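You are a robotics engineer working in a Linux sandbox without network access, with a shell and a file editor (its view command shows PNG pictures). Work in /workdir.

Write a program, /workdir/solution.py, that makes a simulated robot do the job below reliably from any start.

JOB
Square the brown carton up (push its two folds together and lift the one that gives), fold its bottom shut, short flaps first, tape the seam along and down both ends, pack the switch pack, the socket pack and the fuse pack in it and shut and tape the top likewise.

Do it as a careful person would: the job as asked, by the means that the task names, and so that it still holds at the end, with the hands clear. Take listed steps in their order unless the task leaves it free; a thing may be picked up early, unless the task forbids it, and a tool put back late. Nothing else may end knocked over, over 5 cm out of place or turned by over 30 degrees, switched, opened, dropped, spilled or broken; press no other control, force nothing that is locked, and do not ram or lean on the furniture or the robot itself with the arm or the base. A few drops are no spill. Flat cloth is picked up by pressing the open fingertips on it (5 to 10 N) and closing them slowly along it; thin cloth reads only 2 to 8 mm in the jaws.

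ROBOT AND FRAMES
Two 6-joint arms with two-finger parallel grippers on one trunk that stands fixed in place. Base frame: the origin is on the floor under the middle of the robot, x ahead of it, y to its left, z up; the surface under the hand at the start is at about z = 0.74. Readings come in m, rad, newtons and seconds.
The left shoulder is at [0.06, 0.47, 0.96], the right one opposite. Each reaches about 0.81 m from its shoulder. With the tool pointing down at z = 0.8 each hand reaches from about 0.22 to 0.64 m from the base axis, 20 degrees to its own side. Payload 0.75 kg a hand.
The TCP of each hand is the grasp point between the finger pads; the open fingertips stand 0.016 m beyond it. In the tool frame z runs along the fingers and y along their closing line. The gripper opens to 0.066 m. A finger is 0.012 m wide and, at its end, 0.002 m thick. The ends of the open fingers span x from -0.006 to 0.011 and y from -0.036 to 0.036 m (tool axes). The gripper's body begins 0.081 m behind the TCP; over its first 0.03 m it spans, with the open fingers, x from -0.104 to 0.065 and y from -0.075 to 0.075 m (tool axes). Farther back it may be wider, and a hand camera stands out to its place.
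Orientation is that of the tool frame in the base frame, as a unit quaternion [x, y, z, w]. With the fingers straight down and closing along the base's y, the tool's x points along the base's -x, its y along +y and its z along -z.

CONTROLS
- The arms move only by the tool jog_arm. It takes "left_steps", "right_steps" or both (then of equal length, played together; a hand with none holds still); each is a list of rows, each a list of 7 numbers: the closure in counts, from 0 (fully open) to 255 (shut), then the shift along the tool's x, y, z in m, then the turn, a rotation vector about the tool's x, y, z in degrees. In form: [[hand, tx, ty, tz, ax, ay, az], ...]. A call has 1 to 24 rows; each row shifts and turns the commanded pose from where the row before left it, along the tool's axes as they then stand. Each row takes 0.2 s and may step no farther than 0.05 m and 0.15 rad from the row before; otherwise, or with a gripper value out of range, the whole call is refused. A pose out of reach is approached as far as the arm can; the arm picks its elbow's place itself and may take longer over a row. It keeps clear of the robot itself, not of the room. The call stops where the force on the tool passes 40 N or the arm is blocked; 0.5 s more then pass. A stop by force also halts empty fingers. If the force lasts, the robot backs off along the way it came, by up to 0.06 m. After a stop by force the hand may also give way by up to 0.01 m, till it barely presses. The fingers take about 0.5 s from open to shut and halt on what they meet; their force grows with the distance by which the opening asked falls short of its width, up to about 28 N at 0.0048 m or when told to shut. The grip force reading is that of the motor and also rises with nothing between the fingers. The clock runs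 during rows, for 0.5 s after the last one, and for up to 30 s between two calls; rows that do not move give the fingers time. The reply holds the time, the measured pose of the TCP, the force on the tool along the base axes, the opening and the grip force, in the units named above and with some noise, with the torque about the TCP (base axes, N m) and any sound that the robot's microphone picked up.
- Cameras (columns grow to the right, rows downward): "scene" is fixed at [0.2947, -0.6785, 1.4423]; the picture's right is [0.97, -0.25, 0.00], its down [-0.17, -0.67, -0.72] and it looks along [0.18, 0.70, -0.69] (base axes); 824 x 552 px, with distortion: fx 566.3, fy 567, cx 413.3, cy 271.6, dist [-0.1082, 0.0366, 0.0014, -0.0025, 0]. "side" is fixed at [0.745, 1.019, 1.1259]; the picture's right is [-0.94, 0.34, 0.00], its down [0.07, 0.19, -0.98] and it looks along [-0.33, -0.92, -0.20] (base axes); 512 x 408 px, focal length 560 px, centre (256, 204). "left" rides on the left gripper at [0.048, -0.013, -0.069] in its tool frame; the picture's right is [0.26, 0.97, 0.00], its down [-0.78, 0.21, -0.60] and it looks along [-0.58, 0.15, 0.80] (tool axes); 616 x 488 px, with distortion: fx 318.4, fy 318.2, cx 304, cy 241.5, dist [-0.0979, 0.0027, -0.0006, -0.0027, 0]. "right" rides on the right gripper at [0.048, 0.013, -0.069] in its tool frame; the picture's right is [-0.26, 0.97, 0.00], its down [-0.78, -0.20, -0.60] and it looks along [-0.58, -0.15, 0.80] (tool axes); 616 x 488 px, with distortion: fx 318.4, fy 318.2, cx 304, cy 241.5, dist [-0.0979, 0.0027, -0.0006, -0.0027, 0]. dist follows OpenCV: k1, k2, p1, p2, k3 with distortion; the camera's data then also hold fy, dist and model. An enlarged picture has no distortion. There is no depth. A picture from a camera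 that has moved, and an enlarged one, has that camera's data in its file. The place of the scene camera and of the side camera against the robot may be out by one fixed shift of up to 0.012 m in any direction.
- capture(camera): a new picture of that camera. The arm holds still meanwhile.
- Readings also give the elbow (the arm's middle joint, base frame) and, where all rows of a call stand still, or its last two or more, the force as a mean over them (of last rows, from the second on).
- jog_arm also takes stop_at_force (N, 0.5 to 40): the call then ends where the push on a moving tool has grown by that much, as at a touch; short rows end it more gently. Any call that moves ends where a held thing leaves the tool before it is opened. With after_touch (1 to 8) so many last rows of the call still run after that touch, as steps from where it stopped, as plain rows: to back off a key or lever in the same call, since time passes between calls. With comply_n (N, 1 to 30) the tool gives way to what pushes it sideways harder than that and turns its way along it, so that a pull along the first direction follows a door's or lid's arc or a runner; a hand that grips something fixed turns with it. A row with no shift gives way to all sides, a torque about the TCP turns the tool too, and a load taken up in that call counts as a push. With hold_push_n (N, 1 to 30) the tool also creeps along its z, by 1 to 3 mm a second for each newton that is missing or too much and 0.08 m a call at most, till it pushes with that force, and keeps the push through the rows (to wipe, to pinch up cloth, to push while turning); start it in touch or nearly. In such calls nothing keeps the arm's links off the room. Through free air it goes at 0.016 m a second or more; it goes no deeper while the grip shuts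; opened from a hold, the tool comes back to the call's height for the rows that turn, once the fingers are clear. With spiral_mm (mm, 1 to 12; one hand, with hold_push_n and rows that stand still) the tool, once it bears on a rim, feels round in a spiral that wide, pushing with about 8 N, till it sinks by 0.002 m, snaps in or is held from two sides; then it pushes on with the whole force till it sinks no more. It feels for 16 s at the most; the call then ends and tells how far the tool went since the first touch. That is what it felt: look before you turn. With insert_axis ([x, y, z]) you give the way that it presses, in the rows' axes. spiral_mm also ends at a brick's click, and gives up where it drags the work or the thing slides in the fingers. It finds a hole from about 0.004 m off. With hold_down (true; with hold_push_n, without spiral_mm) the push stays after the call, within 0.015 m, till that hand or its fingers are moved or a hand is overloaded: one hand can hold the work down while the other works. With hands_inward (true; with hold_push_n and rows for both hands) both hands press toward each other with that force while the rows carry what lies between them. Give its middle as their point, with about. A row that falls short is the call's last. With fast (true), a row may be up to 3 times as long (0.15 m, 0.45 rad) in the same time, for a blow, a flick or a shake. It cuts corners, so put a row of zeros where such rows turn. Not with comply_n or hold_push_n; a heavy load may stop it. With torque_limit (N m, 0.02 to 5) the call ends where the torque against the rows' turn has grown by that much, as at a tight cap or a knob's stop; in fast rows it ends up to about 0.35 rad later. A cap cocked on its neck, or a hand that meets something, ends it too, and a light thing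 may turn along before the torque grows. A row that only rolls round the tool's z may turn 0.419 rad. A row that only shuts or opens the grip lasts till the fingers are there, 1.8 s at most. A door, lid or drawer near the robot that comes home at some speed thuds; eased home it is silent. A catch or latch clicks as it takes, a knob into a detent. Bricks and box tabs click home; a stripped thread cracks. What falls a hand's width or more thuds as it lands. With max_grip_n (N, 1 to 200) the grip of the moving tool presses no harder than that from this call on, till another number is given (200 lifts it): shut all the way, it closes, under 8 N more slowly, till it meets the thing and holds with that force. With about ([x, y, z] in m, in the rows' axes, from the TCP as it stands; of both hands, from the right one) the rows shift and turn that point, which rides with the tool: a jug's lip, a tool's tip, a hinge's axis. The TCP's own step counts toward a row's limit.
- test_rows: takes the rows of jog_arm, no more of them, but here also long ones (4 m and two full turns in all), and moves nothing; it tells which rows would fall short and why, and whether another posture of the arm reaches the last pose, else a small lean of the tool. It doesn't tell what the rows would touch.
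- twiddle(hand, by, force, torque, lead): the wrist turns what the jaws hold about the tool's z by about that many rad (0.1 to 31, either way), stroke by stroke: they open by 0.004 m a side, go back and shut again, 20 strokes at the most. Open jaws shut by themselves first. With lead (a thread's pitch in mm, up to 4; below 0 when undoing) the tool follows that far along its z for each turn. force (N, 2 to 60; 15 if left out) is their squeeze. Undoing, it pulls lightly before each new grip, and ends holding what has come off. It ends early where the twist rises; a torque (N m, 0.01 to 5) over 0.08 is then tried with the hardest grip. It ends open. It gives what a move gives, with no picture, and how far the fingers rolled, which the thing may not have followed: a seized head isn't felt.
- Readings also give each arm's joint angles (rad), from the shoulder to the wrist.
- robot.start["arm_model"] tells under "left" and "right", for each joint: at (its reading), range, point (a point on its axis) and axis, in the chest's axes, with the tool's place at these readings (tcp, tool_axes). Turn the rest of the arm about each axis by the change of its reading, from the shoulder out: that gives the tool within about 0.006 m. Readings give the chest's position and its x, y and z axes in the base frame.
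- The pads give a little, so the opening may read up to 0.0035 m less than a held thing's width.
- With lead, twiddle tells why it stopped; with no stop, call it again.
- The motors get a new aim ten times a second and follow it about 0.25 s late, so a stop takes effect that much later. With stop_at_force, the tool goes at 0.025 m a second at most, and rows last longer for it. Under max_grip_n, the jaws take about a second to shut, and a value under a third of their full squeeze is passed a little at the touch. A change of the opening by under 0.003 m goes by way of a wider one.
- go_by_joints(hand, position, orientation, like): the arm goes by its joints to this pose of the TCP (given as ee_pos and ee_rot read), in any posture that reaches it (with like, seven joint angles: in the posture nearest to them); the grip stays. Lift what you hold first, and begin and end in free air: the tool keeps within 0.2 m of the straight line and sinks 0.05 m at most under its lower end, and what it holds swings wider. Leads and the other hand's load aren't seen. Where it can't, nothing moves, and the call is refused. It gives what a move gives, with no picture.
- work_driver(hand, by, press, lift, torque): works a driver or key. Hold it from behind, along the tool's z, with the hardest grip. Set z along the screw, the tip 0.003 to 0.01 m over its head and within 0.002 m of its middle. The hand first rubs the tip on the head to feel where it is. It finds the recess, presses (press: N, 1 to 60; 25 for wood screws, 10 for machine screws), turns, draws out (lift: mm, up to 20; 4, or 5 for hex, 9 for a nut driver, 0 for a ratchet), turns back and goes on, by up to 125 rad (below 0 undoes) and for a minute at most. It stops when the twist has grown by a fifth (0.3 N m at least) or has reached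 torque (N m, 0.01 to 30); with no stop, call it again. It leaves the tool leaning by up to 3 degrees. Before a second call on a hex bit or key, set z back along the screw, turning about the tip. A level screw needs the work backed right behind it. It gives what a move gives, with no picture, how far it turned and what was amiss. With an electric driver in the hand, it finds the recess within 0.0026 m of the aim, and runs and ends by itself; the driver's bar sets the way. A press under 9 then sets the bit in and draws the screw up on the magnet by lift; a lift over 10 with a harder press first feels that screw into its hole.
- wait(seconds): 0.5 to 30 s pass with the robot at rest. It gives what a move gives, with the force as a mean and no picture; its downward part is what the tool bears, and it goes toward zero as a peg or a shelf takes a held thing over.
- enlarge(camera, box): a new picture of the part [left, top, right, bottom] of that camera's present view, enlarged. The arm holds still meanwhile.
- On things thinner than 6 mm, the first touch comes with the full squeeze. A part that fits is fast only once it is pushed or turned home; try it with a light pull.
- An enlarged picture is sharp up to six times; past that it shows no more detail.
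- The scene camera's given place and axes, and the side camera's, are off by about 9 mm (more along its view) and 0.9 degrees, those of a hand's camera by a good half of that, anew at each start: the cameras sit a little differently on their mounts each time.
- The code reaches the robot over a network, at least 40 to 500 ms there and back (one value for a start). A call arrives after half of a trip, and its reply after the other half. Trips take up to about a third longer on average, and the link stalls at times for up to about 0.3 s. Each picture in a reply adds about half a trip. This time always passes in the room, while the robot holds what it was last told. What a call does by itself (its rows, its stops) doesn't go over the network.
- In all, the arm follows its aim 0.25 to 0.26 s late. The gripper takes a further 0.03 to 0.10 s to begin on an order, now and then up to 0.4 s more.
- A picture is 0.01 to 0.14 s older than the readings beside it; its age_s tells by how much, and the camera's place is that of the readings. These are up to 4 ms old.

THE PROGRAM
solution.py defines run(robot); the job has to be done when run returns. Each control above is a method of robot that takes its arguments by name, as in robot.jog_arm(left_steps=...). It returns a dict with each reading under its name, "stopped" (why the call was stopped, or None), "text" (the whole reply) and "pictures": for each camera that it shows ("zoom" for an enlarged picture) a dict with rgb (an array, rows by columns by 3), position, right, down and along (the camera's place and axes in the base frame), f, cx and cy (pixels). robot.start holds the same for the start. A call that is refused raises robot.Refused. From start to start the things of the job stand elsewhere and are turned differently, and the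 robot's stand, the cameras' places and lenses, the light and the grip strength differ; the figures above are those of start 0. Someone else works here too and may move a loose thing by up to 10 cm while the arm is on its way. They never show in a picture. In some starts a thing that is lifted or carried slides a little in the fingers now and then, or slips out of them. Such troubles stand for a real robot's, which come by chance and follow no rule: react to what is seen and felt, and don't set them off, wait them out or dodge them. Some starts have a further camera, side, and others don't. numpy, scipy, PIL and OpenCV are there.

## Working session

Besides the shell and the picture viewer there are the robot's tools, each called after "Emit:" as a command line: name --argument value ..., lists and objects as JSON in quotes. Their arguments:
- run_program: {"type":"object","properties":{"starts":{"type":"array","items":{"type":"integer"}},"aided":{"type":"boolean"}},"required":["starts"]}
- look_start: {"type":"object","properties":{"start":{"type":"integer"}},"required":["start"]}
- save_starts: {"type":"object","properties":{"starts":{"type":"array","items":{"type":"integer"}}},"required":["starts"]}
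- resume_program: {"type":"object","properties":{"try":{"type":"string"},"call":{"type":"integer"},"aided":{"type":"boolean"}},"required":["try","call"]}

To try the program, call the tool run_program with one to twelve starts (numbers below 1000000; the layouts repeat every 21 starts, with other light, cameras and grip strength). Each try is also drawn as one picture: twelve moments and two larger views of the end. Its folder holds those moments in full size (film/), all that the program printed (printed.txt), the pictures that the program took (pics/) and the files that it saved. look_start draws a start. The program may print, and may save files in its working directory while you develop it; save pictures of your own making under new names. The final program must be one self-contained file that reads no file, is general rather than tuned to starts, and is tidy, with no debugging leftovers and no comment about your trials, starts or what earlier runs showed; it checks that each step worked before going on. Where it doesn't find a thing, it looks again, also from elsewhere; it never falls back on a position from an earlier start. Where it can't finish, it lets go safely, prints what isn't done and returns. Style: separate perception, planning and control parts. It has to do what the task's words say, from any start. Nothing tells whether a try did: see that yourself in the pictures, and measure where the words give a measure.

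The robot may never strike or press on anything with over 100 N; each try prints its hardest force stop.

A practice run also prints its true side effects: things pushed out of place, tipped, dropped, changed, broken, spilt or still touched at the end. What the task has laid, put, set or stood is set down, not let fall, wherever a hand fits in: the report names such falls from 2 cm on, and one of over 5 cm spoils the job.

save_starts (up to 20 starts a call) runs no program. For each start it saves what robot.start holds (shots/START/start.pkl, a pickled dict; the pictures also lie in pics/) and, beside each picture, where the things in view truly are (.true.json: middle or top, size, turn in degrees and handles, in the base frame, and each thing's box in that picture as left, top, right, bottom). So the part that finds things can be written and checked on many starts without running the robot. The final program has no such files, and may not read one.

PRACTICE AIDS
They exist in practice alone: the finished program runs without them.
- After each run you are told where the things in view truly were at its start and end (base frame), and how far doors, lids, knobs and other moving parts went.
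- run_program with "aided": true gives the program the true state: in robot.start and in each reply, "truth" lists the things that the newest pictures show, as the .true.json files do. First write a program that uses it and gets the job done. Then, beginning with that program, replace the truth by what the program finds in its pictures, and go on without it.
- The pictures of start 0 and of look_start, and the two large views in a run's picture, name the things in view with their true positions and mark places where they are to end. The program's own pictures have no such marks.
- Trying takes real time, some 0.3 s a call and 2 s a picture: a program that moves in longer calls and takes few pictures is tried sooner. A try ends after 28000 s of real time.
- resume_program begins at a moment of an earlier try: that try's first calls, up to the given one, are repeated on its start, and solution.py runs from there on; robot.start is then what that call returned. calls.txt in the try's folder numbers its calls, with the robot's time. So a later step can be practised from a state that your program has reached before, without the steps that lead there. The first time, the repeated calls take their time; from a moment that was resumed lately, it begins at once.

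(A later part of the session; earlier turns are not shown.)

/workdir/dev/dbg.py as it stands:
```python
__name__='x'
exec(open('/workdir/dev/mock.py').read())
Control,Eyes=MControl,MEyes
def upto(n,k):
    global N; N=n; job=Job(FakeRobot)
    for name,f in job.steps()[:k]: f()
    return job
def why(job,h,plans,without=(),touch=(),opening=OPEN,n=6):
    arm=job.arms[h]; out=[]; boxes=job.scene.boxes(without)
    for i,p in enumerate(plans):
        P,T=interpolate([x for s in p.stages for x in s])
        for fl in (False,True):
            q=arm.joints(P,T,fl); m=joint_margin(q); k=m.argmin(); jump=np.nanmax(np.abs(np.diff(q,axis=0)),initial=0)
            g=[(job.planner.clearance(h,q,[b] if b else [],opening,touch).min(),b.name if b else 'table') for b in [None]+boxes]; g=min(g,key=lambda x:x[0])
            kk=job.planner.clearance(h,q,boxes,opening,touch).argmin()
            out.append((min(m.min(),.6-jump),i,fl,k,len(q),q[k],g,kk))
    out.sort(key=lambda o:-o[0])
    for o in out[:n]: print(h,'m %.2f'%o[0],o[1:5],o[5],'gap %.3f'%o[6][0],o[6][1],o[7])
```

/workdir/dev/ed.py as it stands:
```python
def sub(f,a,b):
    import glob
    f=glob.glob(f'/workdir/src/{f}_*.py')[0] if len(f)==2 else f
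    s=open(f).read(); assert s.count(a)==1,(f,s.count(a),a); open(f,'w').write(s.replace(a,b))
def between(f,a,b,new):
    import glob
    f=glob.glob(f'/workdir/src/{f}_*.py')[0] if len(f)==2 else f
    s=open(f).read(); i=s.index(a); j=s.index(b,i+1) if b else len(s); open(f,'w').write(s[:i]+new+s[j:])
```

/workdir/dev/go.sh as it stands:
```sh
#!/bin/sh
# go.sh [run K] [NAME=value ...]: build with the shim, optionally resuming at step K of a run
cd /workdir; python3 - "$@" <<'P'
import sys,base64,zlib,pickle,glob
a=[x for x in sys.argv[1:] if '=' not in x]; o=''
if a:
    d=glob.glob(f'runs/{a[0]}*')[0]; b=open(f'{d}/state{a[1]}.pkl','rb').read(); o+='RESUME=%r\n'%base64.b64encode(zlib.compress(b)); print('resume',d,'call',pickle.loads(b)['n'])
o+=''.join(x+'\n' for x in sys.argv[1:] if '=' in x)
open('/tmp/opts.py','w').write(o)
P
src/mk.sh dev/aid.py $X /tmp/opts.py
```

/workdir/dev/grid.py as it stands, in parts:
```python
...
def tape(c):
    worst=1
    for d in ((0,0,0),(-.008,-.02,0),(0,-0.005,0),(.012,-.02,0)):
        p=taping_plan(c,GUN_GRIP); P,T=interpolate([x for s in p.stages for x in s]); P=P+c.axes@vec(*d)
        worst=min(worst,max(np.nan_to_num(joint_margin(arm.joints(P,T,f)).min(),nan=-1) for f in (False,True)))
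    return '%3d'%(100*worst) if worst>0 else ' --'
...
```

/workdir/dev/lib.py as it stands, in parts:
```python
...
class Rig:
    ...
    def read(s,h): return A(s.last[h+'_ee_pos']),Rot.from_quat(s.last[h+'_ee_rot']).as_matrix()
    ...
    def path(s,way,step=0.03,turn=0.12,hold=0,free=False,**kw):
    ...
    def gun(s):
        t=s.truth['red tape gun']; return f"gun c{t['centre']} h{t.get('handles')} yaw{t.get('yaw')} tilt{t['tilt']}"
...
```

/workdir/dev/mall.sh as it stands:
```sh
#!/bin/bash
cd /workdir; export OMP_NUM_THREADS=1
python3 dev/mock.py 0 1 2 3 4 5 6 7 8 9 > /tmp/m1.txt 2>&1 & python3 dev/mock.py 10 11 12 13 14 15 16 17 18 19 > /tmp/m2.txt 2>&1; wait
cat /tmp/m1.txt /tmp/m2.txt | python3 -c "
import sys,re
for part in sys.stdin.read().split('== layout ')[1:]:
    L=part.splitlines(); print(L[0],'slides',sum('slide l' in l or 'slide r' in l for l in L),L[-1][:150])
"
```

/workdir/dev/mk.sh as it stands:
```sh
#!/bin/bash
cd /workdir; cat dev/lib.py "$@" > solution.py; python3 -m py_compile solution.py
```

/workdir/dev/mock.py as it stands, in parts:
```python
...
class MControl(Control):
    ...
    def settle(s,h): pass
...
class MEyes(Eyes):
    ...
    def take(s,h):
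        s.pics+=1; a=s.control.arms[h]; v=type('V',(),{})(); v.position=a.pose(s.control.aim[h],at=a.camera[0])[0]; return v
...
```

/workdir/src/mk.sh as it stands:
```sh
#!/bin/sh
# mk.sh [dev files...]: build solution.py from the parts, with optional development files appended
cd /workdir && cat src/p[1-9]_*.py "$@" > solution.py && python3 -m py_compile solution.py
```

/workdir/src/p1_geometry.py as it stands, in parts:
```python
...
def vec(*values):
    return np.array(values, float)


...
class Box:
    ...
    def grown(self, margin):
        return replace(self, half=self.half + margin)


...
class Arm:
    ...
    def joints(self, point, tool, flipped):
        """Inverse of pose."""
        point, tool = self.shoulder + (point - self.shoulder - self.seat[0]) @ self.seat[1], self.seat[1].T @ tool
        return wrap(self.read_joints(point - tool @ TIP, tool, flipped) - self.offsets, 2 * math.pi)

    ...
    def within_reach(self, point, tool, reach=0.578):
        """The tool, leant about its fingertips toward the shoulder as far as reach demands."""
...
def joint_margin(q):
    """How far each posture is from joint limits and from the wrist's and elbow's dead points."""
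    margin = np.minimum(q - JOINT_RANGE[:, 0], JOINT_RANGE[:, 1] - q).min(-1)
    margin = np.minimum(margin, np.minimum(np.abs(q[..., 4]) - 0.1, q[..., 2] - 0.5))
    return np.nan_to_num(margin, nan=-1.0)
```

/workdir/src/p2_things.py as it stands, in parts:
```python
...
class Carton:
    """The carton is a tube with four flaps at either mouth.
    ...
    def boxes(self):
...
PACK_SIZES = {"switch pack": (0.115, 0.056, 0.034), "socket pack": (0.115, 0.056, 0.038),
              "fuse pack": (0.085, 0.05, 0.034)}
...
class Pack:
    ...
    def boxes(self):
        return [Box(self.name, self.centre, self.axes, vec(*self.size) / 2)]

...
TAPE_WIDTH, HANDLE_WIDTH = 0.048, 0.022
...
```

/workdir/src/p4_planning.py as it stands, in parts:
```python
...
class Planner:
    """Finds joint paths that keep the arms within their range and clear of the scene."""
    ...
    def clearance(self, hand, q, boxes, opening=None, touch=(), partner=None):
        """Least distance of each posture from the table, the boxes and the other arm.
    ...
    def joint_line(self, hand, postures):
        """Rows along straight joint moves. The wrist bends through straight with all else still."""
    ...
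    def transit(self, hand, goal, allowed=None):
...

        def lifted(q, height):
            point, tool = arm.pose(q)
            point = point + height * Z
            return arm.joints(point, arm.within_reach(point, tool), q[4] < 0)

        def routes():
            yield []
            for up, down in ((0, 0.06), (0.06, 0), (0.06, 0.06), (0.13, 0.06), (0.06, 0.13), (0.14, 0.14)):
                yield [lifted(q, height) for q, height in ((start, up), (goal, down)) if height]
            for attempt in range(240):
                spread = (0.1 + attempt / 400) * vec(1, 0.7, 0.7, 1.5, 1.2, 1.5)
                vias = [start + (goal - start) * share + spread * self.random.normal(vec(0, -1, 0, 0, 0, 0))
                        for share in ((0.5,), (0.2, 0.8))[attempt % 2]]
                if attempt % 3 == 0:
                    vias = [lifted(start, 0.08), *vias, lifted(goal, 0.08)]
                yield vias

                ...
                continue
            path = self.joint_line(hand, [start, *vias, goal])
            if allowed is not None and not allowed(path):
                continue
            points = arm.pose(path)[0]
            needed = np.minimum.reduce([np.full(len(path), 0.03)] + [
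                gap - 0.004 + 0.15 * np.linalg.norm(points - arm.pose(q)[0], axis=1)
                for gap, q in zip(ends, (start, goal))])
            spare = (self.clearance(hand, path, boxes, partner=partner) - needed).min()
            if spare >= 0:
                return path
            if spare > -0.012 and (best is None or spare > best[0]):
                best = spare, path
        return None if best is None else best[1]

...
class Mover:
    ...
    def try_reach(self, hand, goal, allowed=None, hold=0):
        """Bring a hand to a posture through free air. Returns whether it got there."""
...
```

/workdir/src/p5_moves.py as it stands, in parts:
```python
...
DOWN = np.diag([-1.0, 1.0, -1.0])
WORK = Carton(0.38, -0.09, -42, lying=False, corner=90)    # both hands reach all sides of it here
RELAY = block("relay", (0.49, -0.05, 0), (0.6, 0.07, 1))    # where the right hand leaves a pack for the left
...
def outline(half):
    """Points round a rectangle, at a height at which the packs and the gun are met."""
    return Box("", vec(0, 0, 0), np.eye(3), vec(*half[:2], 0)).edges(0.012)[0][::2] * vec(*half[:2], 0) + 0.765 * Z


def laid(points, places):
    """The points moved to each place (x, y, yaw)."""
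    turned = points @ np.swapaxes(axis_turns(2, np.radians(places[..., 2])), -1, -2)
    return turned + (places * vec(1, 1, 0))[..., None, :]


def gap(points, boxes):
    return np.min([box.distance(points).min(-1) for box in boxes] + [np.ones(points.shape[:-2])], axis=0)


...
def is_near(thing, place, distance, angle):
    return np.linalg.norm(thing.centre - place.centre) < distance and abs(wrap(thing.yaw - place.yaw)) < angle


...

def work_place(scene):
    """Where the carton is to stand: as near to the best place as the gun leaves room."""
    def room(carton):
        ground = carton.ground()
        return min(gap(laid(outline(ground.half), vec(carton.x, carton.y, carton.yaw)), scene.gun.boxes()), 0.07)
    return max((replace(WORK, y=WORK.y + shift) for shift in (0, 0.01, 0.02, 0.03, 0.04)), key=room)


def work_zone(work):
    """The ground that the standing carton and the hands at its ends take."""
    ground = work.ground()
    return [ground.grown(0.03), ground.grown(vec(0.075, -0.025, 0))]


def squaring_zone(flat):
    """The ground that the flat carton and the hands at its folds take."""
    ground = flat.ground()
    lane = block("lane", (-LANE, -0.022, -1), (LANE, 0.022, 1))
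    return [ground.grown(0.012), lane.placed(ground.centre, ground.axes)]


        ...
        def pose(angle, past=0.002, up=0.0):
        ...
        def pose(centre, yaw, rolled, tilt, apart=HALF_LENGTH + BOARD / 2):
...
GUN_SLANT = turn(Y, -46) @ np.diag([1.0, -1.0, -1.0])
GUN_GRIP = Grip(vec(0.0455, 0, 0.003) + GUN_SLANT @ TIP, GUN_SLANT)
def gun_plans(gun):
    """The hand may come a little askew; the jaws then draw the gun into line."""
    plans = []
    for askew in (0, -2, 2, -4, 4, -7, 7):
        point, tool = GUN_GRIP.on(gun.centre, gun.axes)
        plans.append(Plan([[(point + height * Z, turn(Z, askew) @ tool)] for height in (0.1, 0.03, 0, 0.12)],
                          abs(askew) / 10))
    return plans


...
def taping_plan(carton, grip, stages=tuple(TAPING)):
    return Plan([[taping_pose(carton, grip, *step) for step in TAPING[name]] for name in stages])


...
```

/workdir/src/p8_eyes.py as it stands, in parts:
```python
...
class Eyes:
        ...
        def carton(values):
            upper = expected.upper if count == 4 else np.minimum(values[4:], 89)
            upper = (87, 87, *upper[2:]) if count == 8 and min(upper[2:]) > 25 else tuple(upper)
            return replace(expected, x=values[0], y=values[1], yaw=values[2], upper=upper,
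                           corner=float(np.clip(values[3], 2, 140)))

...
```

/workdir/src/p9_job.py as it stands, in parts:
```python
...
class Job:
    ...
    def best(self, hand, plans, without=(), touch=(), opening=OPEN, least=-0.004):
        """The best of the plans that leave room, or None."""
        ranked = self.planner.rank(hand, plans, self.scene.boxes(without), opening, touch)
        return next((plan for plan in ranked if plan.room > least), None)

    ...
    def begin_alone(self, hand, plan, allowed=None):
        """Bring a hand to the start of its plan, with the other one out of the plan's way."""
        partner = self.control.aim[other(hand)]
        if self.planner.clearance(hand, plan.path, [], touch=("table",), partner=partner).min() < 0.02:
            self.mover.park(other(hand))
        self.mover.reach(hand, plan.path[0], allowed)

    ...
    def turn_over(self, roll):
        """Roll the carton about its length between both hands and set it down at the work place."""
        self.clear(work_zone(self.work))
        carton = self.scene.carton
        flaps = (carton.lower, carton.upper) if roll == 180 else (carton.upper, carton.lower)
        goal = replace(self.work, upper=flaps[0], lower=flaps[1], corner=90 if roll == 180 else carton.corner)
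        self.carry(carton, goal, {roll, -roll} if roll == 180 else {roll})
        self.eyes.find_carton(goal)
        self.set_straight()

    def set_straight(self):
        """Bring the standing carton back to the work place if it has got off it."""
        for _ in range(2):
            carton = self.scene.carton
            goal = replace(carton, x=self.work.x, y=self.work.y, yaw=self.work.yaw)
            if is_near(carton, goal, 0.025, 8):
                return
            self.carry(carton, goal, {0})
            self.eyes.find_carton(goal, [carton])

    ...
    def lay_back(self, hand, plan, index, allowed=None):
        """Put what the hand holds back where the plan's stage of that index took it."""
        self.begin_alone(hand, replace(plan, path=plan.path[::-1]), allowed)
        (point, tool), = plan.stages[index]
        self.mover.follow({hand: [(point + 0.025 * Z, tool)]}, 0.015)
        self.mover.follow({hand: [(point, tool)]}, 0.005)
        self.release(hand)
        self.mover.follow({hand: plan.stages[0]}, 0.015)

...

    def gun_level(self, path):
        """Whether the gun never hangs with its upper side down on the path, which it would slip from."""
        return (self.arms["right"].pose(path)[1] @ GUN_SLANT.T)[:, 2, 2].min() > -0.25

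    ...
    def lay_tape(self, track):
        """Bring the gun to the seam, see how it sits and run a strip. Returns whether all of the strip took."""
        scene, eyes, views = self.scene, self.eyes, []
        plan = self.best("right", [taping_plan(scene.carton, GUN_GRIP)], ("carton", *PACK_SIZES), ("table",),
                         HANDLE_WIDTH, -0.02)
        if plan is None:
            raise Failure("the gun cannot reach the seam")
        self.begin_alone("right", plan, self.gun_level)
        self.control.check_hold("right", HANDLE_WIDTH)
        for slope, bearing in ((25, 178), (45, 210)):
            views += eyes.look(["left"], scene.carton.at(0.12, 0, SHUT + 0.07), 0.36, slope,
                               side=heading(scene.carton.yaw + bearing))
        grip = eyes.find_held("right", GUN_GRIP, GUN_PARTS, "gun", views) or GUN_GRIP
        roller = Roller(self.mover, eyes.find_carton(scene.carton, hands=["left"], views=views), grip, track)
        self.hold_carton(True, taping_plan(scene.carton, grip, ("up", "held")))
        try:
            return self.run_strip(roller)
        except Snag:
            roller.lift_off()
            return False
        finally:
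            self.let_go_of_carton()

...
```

```bash
cd /workdir && export OMP_NUM_THREADS=1 && cat > /tmp/e.py <<'E'
exec(open('/workdir/dev/ed.py').read())
sub('p5',"WORK = Carton(0.38, -0.09, -42, lying=False, corner=90)","WORK = Carton(0.38, -0.09, -40, lying=False, corner=90)")
between('p5',"def work_place(scene):","def squaring_zone",'''def work_place(scene):
    """Where the carton is to stand bottom up: as near to the best place as the gun leaves room."""
    def room(carton):
        ground = carton.ground()
        return min(gap(laid(outline(ground.half), vec(carton.x, carton.y, carton.yaw)), scene.gun.boxes()), 0.07)
    return max((replace(WORK, y=WORK.y + 0.01 * k, yaw=WORK.yaw + 1.5 * k) for k in range(5)), key=room)


def packing_place(work):
    """Where the carton is to stand on its bottom, which suits the left hand better."""
    return replace(work, y=max(work.y, WORK.y + 0.02), yaw=WORK.yaw - 3)


def work_zone(work):
    """The ground that the standing carton and the hands at its ends take."""
    return [carton.ground().grown(by) for carton in (work, packing_place(work)) for by in (0.025, vec(0.07, -0.025, 0))]


''')
sub('p5',"for height in (0.1, 0.03, 0, 0.12)]","for height in (0.1, 0.03, 0, 0.055)]")
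sub('p9','''        flaps = (carton.lower, carton.upper) if roll == 180 else (carton.upper, carton.lower)
        goal = replace(self.work, upper=flaps[0], lower=flaps[1], corner=90 if roll == 180 else carton.corner)
''','''        if roll == 180:
            self.work = packing_place(self.work)
            goal = replace(self.work, upper=carton.lower, lower=carton.upper)
        else:
            goal = replace(self.work, upper=carton.upper, lower=carton.lower, corner=carton.corner)
''')
sub('p9','''    def set_straight(self):
        """Bring the standing carton back to the work place if it has got off it."""''','''    def set_straight(self, suits=lambda carton: True):
        """Bring the standing carton back to the work place if it has got off it, or if its place does not suit."""''')
sub('p9',"if is_near(carton, goal, 0.025, 8):","if is_near(carton, goal, 0.025, 8) and suits(carton):")
sub('p9','''        self.set_straight()
        home,''','''        self.set_straight(lambda carton: self.taping(replace(carton, yaw=carton.yaw - 2)))
        home,''')
sub('p9','''    def gun_level(self, path):''','''    def taping(self, carton):
        return self.best("right", [taping_plan(carton, GUN_GRIP)], ("carton", "gun", *PACK_SIZES), ("table",),
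                         HANDLE_WIDTH, -0.02)

    def gun_level(self, path):''')
sub('p9','''        plan = self.best("right", [taping_plan(scene.carton, GUN_GRIP)], ("carton", *PACK_SIZES), ("table",),
                         HANDLE_WIDTH, -0.02)
''','''        plan = self.taping(scene.carton)
''')
E
python3 /tmp/e.py && src/mk.sh && time dev/mall.sh; grep -v "^==\|^ok\|slide" /tmp/m1.txt /tmp/m2.txt | cut -d: -f2- | sed 's/[-0-9.]\+/N/g' | sort | uniq -c
```

```text
0 slides 3 ok 16s calls 359 pics 51 robot 865s
1 slides 4 ok 17s calls 363 pics 52 robot 870s
2 slides 2 ok 16s calls 351 pics 51 robot 843s
3 slides 4 ok 17s calls 361 pics 53 robot 860s
4 slides 4 ok 21s calls 365 pics 54 robot 866s
5 slides 1 FAILED tape the top the right hand finds no free way ['<module>', 'tape', 'put_back', 'lay_back', 'g', 'begin_alone', 'reach']
6 slides 3 ok 18s calls 359 pics 52 robot 857s
7 slides 2 ok 17s calls 347 pics 51 robot 837s
8 slides 3 FAILED tape the top the right hand finds no free way ['<module>', 'tape', 'put_back', 'lay_back', 'g', 'begin_alone', 'reach']
9 slides 5 ok 18s calls 373 pics 54 robot 897s
10 slides 3 ok 17s calls 354 pics 50 robot 841s
11 slides 1 ok 14s calls 343 pics 48 robot 822s
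12 slides 3 ok 17s calls 359 pics 52 robot 867s
13 slides 3 FAILED tape the bottom the right hand finds no free way ['<module>', 'tape', 'put_back', 'lay_back', 'g', 'begin_alone', 'reach']
14 slides 3 ok 16s calls 356 pics 51 robot 854s
15 slides 3 ok 19s calls 355 pics 51 robot 845s
16 slides 6 ok 21s calls 376 pics 55 robot 896s
17 slides 3 ok 19s calls 354 pics 52 robot 832s
18 slides 2 ok 16s calls 350 pics 50 robot 832s
19 slides 2 ok 18s calls 353 pics 50 robot 845s
      2     l room N margin N cost N r room N margin N cost N push_folds
     20     l room N margin N cost N r room N margin N cost N swing
     19     l room N margin N cost N r room N margin N cost N tuck
     38     l room N margin N put_in
      6     no way right reach begin_alone
      1     r room N margin N grasp_gun
     19    !! held still right ['fold_top', 'swing', 'push_in_turn', 'follow']
      1 FAILED tape the bottom the right hand finds no free way ['<module>', 'tape', 'put_back', 'lay_back', 'g', 'begin_alone', 'reach']
      2 FAILED tape the top the right hand finds no free way ['<module>', 'tape', 'put_back', 'lay_back', 'g', 'begin_alone', 'reach']
real	3m1.130s
user	5m23.622s
sys	0m9.077s
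```

```bash
cd /workdir && export OMP_NUM_THREADS=1 && cat > /tmp/w.py <<'E'
exec(open('/workdir/dev/dbg.py').read())
np.set_printoptions(precision=2,suppress=True,linewidth=200)
for n,k in ((13,4),(5,11),(8,11)):
  job=upto(n,k); T=Planner.transit; last=[]
  def tr(s,h,g,al=None):
    last[:]=[h,g,al]; return T(s,h,g,al)
  Planner.transit=tr
  try: job.tape()
  except Failure:
    h,g,al=last; a=job.control.aim[h]; print(a,g); arm=job.arms[h]
    print('ends',job.planner.clearance(h,np.array([a,g]),job.scene.boxes(),partner=job.control.aim['left']))
    print('level',(arm.pose(np.array([a,g]))[1]@GUN_SLANT.T)[:,2,2])
    p=job.planner.joint_line(h,[a,g]); print((arm.pose(p)[1]@GUN_SLANT.T)[:,2,2]); print(job.planner.clearance(h,p,job.scene.boxes()))
    print(T(job.planner,h,g) is None)
  Planner.transit=T
E
python3 /tmp/w.py
```

```text
[ 1.53  0.32  0.98 -0.73  1.38  0.45] [ 0.3   0.38  2.17  0.42 -0.23  2.83]
ends [0.06 0.  ]
level [0. 1.]
[0.   0.01 0.02 0.03 0.04 0.06 0.08 0.1  0.12 0.15 0.18 0.21 0.25 0.29 0.33 0.37 0.41 0.45 0.49 0.53 0.58 0.62 0.66 0.7  0.73 0.77 0.8  0.83 0.86 0.88 0.9  0.92 0.93 0.94 0.96 0.96 0.96 0.94 0.92
 0.94 0.96 0.98 0.99 1.   1.  ]
[ 0.05  0.04  0.04  0.03  0.03  0.02  0.02  0.01 -0.   -0.01 -0.03 -0.03 -0.02 -0.03 -0.03 -0.03 -0.03 -0.02 -0.02 -0.02 -0.03 -0.03 -0.03 -0.03 -0.03 -0.03 -0.03 -0.03 -0.03 -0.02 -0.03 -0.03 -0.02
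 -0.02 -0.01 -0.01 -0.03 -0.05 -0.06 -0.07 -0.07 -0.07 -0.05 -0.03  0.  ]
False
   !! held still right ['fold_top', 'swing', 'push_in_turn', 'follow']
[ 1.52  0.42  1.08 -0.78  1.28  0.62] [ 0.3   0.36  2.21  0.62 -0.27  2.69]
ends [0.06 0.03]
level [0. 1.]
[0.01 0.03 0.04 0.06 0.08 0.11 0.13 0.16 0.19 0.23 0.26 0.3  0.34 0.38 0.42 0.46 0.5  0.54 0.58 0.63 0.66 0.7  0.74 0.77 0.8  0.83 0.86 0.88 0.9  0.92 0.94 0.95 0.96 0.96 0.95 0.93 0.9  0.93 0.95
 0.97 0.98 0.99 1.   1.  ]
[ 0.05  0.04  0.04  0.03  0.03  0.02  0.02  0.01  0.01 -0.01 -0.01 -0.02 -0.03 -0.03 -0.02 -0.03 -0.03 -0.03 -0.03 -0.03 -0.03 -0.03 -0.02 -0.03 -0.04 -0.04 -0.04 -0.04 -0.05 -0.05 -0.05 -0.03 -0.03
 -0.01 -0.01 -0.03 -0.04 -0.05 -0.06 -0.06 -0.06 -0.03 -0.    0.03]
False
   !! held still right ['fold_top', 'swing', 'push_in_turn', 'follow']
[ 1.52  0.42  1.08 -0.78  1.28  0.62] [ 0.36  0.37  2.2   0.91 -0.32  2.51]
ends [0.06 0.03]
level [0. 1.]
[0.02 0.03 0.06 0.08 0.1  0.13 0.16 0.19 0.22 0.26 0.29 0.33 0.37 0.41 0.45 0.5  0.54 0.58 0.62 0.66 0.7  0.74 0.77 0.8  0.83 0.86 0.89 0.91 0.93 0.94 0.95 0.96 0.97 0.96 0.94 0.92 0.89 0.92 0.94
 0.96 0.98 0.99 0.99 1.   1.  ]
[ 0.05  0.05  0.04  0.04  0.04  0.04  0.03  0.02  0.01  0.   -0.01 -0.02 -0.02 -0.03 -0.03 -0.03 -0.03 -0.03 -0.03 -0.03 -0.03 -0.03 -0.03 -0.03 -0.03 -0.03 -0.02 -0.03 -0.03 -0.03 -0.03 -0.04 -0.02
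 -0.03 -0.03 -0.01 -0.03 -0.04 -0.05 -0.06 -0.06 -0.06 -0.02  0.    0.03]
False
```

```bash
cd /workdir && export OMP_NUM_THREADS=1 && cat > /tmp/e.py <<'E'
exec(open('/workdir/dev/ed.py').read())
sub('p4',"for up, down in ((0, 0.06), (0.06, 0), (0.06, 0.06), (0.13, 0.06), (0.06, 0.13), (0.14, 0.14)):","for up, down in sorted(itertools.product((0, 0.06, 0.13, 0.2), repeat=2), key=sum):")
sub('p4',"""            yield []
""","")
sub('p4',"vias = [lifted(start, 0.08), *vias, lifted(goal, 0.08)]","vias = [lifted(start, 0.08 + attempt / 2000), *vias, lifted(goal, 0.08 + attempt / 2000)]")
E
python3 /tmp/e.py && src/mk.sh && (python3 dev/mock.py 5 8 > /tmp/m1.txt & python3 dev/mock.py 13 > /tmp/m2.txt; wait); grep "^ok\|FAIL\|no way" /tmp/m1.txt /tmp/m2.txt; dev/go.sh TRUST=True
```

```text
/tmp/m1.txt:    no way right reach begin_alone
/tmp/m1.txt:    no way right reach begin_alone
/tmp/m1.txt:FAILED tape the bottom the right hand finds no free way ['<module>', 'tape', 'put_back', 'lay_back', 'g', 'begin_alone', 'reach']
/tmp/m1.txt:    no way right reach begin_alone
/tmp/m1.txt:ok 21s calls 364 pics 52 robot 868s
/tmp/m2.txt:ok 20s calls 367 pics 53 robot 884s
```

```bash
cd /workdir && export OMP_NUM_THREADS=1 && grep -n "def joint_margin" -A8 src/p1_geometry.py && cat > /tmp/w.py <<'E'
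exec(open('/workdir/dev/dbg.py').read())
np.set_printoptions(precision=2,suppress=True,linewidth=200)
for n,k in ((5,4),):
  job=upto(n,k); T=Planner.transit; last=[]
  def tr(s,h,g,al=None):
    last[:]=[h,g,al]; return T(s,h,g,al)
  Planner.transit=tr
  try: job.tape()
  except Failure:
    h,g,al=last; a=job.control.aim[h]; print(a,g); arm=job.arms[h]; print(arm.pose(g)[0],arm.pose(a)[0])
    def lifted(q,hh):
        p,t=arm.pose(q); p=p+hh*Z; return arm.joints(p,arm.within_reach(p,t),q[4]<0)
    for hh in (.06,.13,.2):
        v=[lifted(a,hh),lifted(g,hh)]; print(v,joint_margin(np.array(v)))
        p=job.planner.joint_line(h,[a,*v,g]); print(al(p)); print(job.planner.clearance(h,p,job.scene.boxes()))
  Planner.transit=T
E
python3 /tmp/w.py
```

```text
304:def joint_margin(q):
305-    """How far each posture is from joint limits and from the wrist's and elbow's dead points."""
306-    margin = np.minimum(q - JOINT_RANGE[:, 0], JOINT_RANGE[:, 1] - q).min(-1)
307-    margin = np.minimum(margin, np.minimum(np.abs(q[..., 4]) - 0.1, q[..., 2] - 0.5))
308-    return np.nan_to_num(margin, nan=-1.0)
[ 1.53  0.32  0.98 -0.73  1.38  0.45] [ 0.3   0.36  2.21  0.62 -0.27  2.69]
[ 0.53 -0.36  0.82] [0.22 0.04 1.16]
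[array([ 1.53,  0.33,  0.8 , -0.74,  1.43,  0.34]), array([ 0.3 ,  0.19,  2.19,  1.4 , -0.16,  1.9 ])] [0.3  0.06]
True
[ 0.09  0.11  0.1   0.09  0.08  0.08  0.08  0.08  0.08  0.08  0.07  0.06  0.05  0.04  0.03  0.03  0.02  0.02  0.01  0.01  0.01  0.01  0.    0.   -0.   -0.01 -0.01 -0.01 -0.01 -0.01 -0.01 -0.01 -0.01
 -0.01 -0.01 -0.02 -0.02 -0.02 -0.03 -0.02 -0.02 -0.04 -0.06 -0.07 -0.07 -0.05 -0.03 -0.01  0.01  0.03  0.04  0.04  0.04  0.04  0.04  0.03]
[array([ 1.54,  0.24,  0.8 , -0.79,  1.27,  0.3 ]), array([ 0.3 ,  0.04,  2.1 ,  2.49, -0.26,  0.79])] [0.3  0.16]
False
[ 0.09  0.12  0.15  0.18  0.17  0.16  0.15  0.15  0.15  0.15  0.15  0.16  0.16  0.15  0.14  0.14  0.14  0.14  0.14  0.14  0.14  0.14  0.15  0.15  0.15  0.15  0.15  0.15  0.15  0.15  0.16  0.16  0.16
  0.16  0.15  0.14  0.13  0.12  0.11  0.08  0.06  0.04  0.02  0.01 -0.01 -0.03 -0.04 -0.04 -0.02  0.01  0.03  0.04  0.04  0.04  0.04  0.04  0.04  0.04  0.04  0.04  0.04  0.04  0.03  0.03]
[array([ 1.53,  0.18,  0.8 , -0.85,  1.06,  0.27]), array([ 0.3 , -0.07,  1.97,  2.79, -0.48,  0.47])] [0.3  0.27]
False
[ 0.09  0.12  0.15  0.18  0.18  0.18  0.18  0.18  0.18  0.18  0.18  0.18  0.18  0.18  0.18  0.18  0.18  0.18  0.18  0.18  0.18  0.18  0.18  0.18  0.19  0.19  0.19  0.19  0.19  0.19  0.19  0.19  0.19
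  0.19  0.19  0.19  0.19  0.17  0.16  0.14  0.13  0.11  0.1   0.08  0.07  0.05  0.04  0.01 -0.    0.01  0.03  0.04  0.04  0.04  0.04  0.04  0.04  0.04  0.04  0.03  0.03  0.03  0.03  0.03  0.03  0.03]
```

```bash
cd /workdir && export OMP_NUM_THREADS=1 && cat > /tmp/e.py <<'E'
exec(open('/workdir/dev/ed.py').read())
sub('p4','''        def lifted(q, height):
            point, tool = arm.pose(q)
            point = point + height * Z
            return arm.joints(point, arm.within_reach(point, tool), q[4] < 0)
''','''        def lifted(q, height):
            """The posture higher up. A wrist that is nearly straight stays as it is, so as not to spin."""
            point, tool = arm.pose(q)
            high = arm.joints(point + height * Z, arm.within_reach(point + height * Z, tool), q[4] < 0)
            return high if abs(q[4]) > 0.55 else np.r_[high[:3], q[3:]]
''')
E
python3 /tmp/e.py && src/mk.sh && (python3 dev/mock.py 5 8 > /tmp/m1.txt & python3 dev/mock.py 13 9 > /tmp/m2.txt; wait); grep "^ok\|FAIL\|no way" /tmp/m1.txt /tmp/m2.txt; dev/go.sh TRUST=True
```

```text
/tmp/m1.txt:ok 20s calls 348 pics 49 robot 843s
/tmp/m1.txt:    no way right reach begin_alone
/tmp/m1.txt:    no way right reach begin_alone
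/tmp/m1.txt:FAILED tape the top the right hand finds no free way ['<module>', 'tape', 'put_back', 'lay_back', 'g', 'begin_alone', 'reach']
/tmp/m2.txt:    no way right reach begin_alone
/tmp/m2.txt:    no way right reach begin_alone
/tmp/m2.txt:FAILED tape the bottom the right hand finds no free way ['<module>', 'tape', 'put_back', 'lay_back', 'g', 'begin_alone', 'reach']
/tmp/m2.txt:ok 21s calls 373 pics 54 robot 891s
```

```bash
cd /workdir && export OMP_NUM_THREADS=1 && cat > /tmp/w.py <<'E'
exec(open('/workdir/dev/dbg.py').read())
np.set_printoptions(precision=2,suppress=True,linewidth=250)
for n,k in ((13,4),(8,11)):
  job=upto(n,k); T=Planner.transit; last=[]
  def tr(s,h,g,al=None):
    last[:]=[h,g,al]; return T(s,h,g,al)
  Planner.transit=tr
  try: job.tape()
  except Failure:
    h,g,al=last; a=job.control.aim[h]; print(a,g); arm=job.arms[h]; print(arm.pose(g)[0],arm.pose(a)[0])
    def lifted(q,hh):
        p,t=arm.pose(q); p=p+hh*Z; r=arm.joints(p,arm.within_reach(p,t),q[4]<0); return r if abs(q[4])>.55 else np.r_[r[:3],q[3:]]
    for hh in (.13,.2):
        v=[lifted(a,hh),lifted(g,hh)]; print(v,joint_margin(np.array(v)))
        p=job.planner.joint_line(h,[a,*v,g]); print(al(p)); c=job.planner.clearance(h,p,job.scene.boxes(),partner=job.control.aim['left']); print((100*c).astype(int))
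        print({b.name:round(job.planner.clearance(h,p,[b],touch=('table',)).min(),3) for b in job.scene.boxes() if job.planner.clearance(h,p,[b],touch=('table',)).min()<.03})
  Planner.transit=T
E
python3 /tmp/w.py
```

```text
[ 1.53  0.32  0.98 -0.73  1.38  0.45] [ 0.3   0.38  2.17  0.42 -0.23  2.83]
[ 0.53 -0.34  0.82] [0.22 0.04 1.16]
[array([ 1.54,  0.24,  0.8 , -0.79,  1.27,  0.3 ]), array([ 0.3 ,  0.07,  2.06,  0.42, -0.23,  2.83])] [0.3  0.13]
False
[ 8 11 15 17 17 16 15 14 13 13 12 12 11 11 11 11 10 10  9  9  8  7  7  6  6  6  6  6  6  6  6  6  5  4  2  0 -1  0  2  5  6  8  7  5  4  2  1  0 -1 -1  0  0  0  0]
{'leaflet': np.float64(-0.012)}
[array([ 1.53,  0.18,  0.8 , -0.85,  1.06,  0.27]), array([ 0.3 , -0.03,  1.93,  0.42, -0.23,  2.83])] [0.3  0.13]
False
[ 8 11 15 17 18 18 17 17 17 16 16 16 16 16 15 15 15 15 15 14 14 14 14 14 14 15 16 16 17 17 16 14 13 12 11 10 12 14 15 17 18 17 16 15 14 13 12 11  7  4  0 -2 -2 -1 -1  0  0  0]
{'leaflet': np.float64(-0.024)}
   !! held still right ['fold_top', 'swing', 'push_in_turn', 'follow']
[ 1.52  0.42  1.08 -0.78  1.28  0.62] [ 0.36  0.37  2.2   0.91 -0.32  2.51]
[ 0.52 -0.35  0.82] [0.23 0.07 1.09]
[array([ 1.53,  0.37,  0.8 , -0.79,  1.31,  0.41]), array([ 0.36,  0.04,  2.09,  0.91, -0.32,  2.51])] [0.3  0.22]
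True
[ 8 11 14 17 17 16 15 15 14 14 14 14 13 13 13 14 13 12 12 12 11 11 11 11 11 12 12 12 12 13 13 13 10  8  6  3  3  4  6  8  9  8  7  5  4  3  2  1  0  0  0  0  1  2  3]
{'leaflet': np.float64(-0.003)}
[array([ 1.53,  0.29,  0.8 , -0.83,  1.15,  0.37]), array([ 0.36, -0.06,  1.96,  0.91, -0.32,  2.51])] [0.3  0.22]
False
[ 8 12 15 17 17 17 17 17 17 17 17 17 17 17 18 18 18 18 17 17 16 15 15 14 13 12 11 11 11 12 14 16 18 17 15 14 16 17 18 18 18 18 17 17 15 14 13 12 11  8  5  1 -1 -1  0  0  0  2  3]
{'leaflet': np.float64(-0.015)}
```

```bash
cd /workdir && export OMP_NUM_THREADS=1 && cat > /tmp/e.py <<'E'
exec(open('/workdir/dev/ed.py').read())
sub('p4','''            spare = (self.clearance(hand, path, boxes, partner=partner) - needed).min()
            if spare >= 0:
                return path
            if spare > -0.012 and (best is None or spare > best[0]):
''','''            gaps = self.clearance(hand, path, boxes, partner=partner)
            spare = (gaps - needed).min()
            if spare >= 0:
                return path
            if np.all(gaps > np.minimum(needed - 0.012, 0.008)) and (best is None or spare > best[0]):
''')
sub('p4',"            for attempt in range(240):\n                spread = (0.1 + attempt / 400)","            for attempt in range(400):\n                spread = (0.1 + attempt / 600)")
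sub('p4',"vias = [lifted(start, 0.08 + attempt / 2000), *vias, lifted(goal, 0.08 + attempt / 2000)]","up, down = self.random.uniform(0.03, 0.15, 2)\n                    vias = [lifted(start, up), *vias, lifted(goal, down)]")
E
python3 /tmp/e.py && src/mk.sh && (python3 dev/mock.py 5 8 > /tmp/m1.txt & python3 dev/mock.py 13 9 > /tmp/m2.txt; wait); grep "^ok\|FAIL\|no way" /tmp/m1.txt /tmp/m2.txt; dev/go.sh TRUST=True
```

```text
/tmp/m1.txt:    no way right reach begin_alone
/tmp/m1.txt:ok 21s calls 350 pics 49 robot 849s
/tmp/m1.txt:ok 22s calls 364 pics 52 robot 868s
/tmp/m2.txt:    no way right reach begin_alone
/tmp/m2.txt:    no way right reach begin_alone
/tmp/m2.txt:    no way right reach begin_alone
/tmp/m2.txt:FAILED tape the top the right hand finds no free way ['<module>', 'tape', 'put_back', 'lay_back', 'g', 'begin_alone', 'reach']
/tmp/m2.txt:ok 19s calls 373 pics 54 robot 894s
```

```bash
cd /workdir && export OMP_NUM_THREADS=1 && grep -n "^class Failure" -A14 src/p1_geometry.py && cat > /tmp/e.py <<'E'
exec(open('/workdir/dev/ed.py').read())
sub('p9','''        self.begin_alone(hand, replace(plan, path=plan.path[::-1]), allowed)
''','''        if not self.mover.try_reach(hand, plan.path[-1], allowed):
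            self.begin_alone(hand, plan, allowed)
        self.control.settle(hand)
''')
E
python3 /tmp/e.py && src/mk.sh && (python3 dev/mock.py 5 > /tmp/m1.txt & python3 dev/mock.py 13 > /tmp/m2.txt; wait); grep "^ok\|FAIL\|no way" /tmp/m1.txt /tmp/m2.txt; dev/go.sh TRUST=True
```

```text
18:class Failure(Exception):
19-    """A step could not be done."""
20-
21-
22-class Slip(Failure):
23-    """A thing has left the hand that carried it."""
24-
25-
26-class Snag(Failure):
27-    """A tool does not get on with its work."""
28-
29-
30-# ======================================================================================
31-# Geometry
32-# ======================================================================================
/tmp/m1.txt:    no way right lay_back put_back
/tmp/m1.txt:ok 22s calls 349 pics 49 robot 849s
/tmp/m2.txt:    no way right lay_back put_back
/tmp/m2.txt:ok 22s calls 365 pics 53 robot 876s
```

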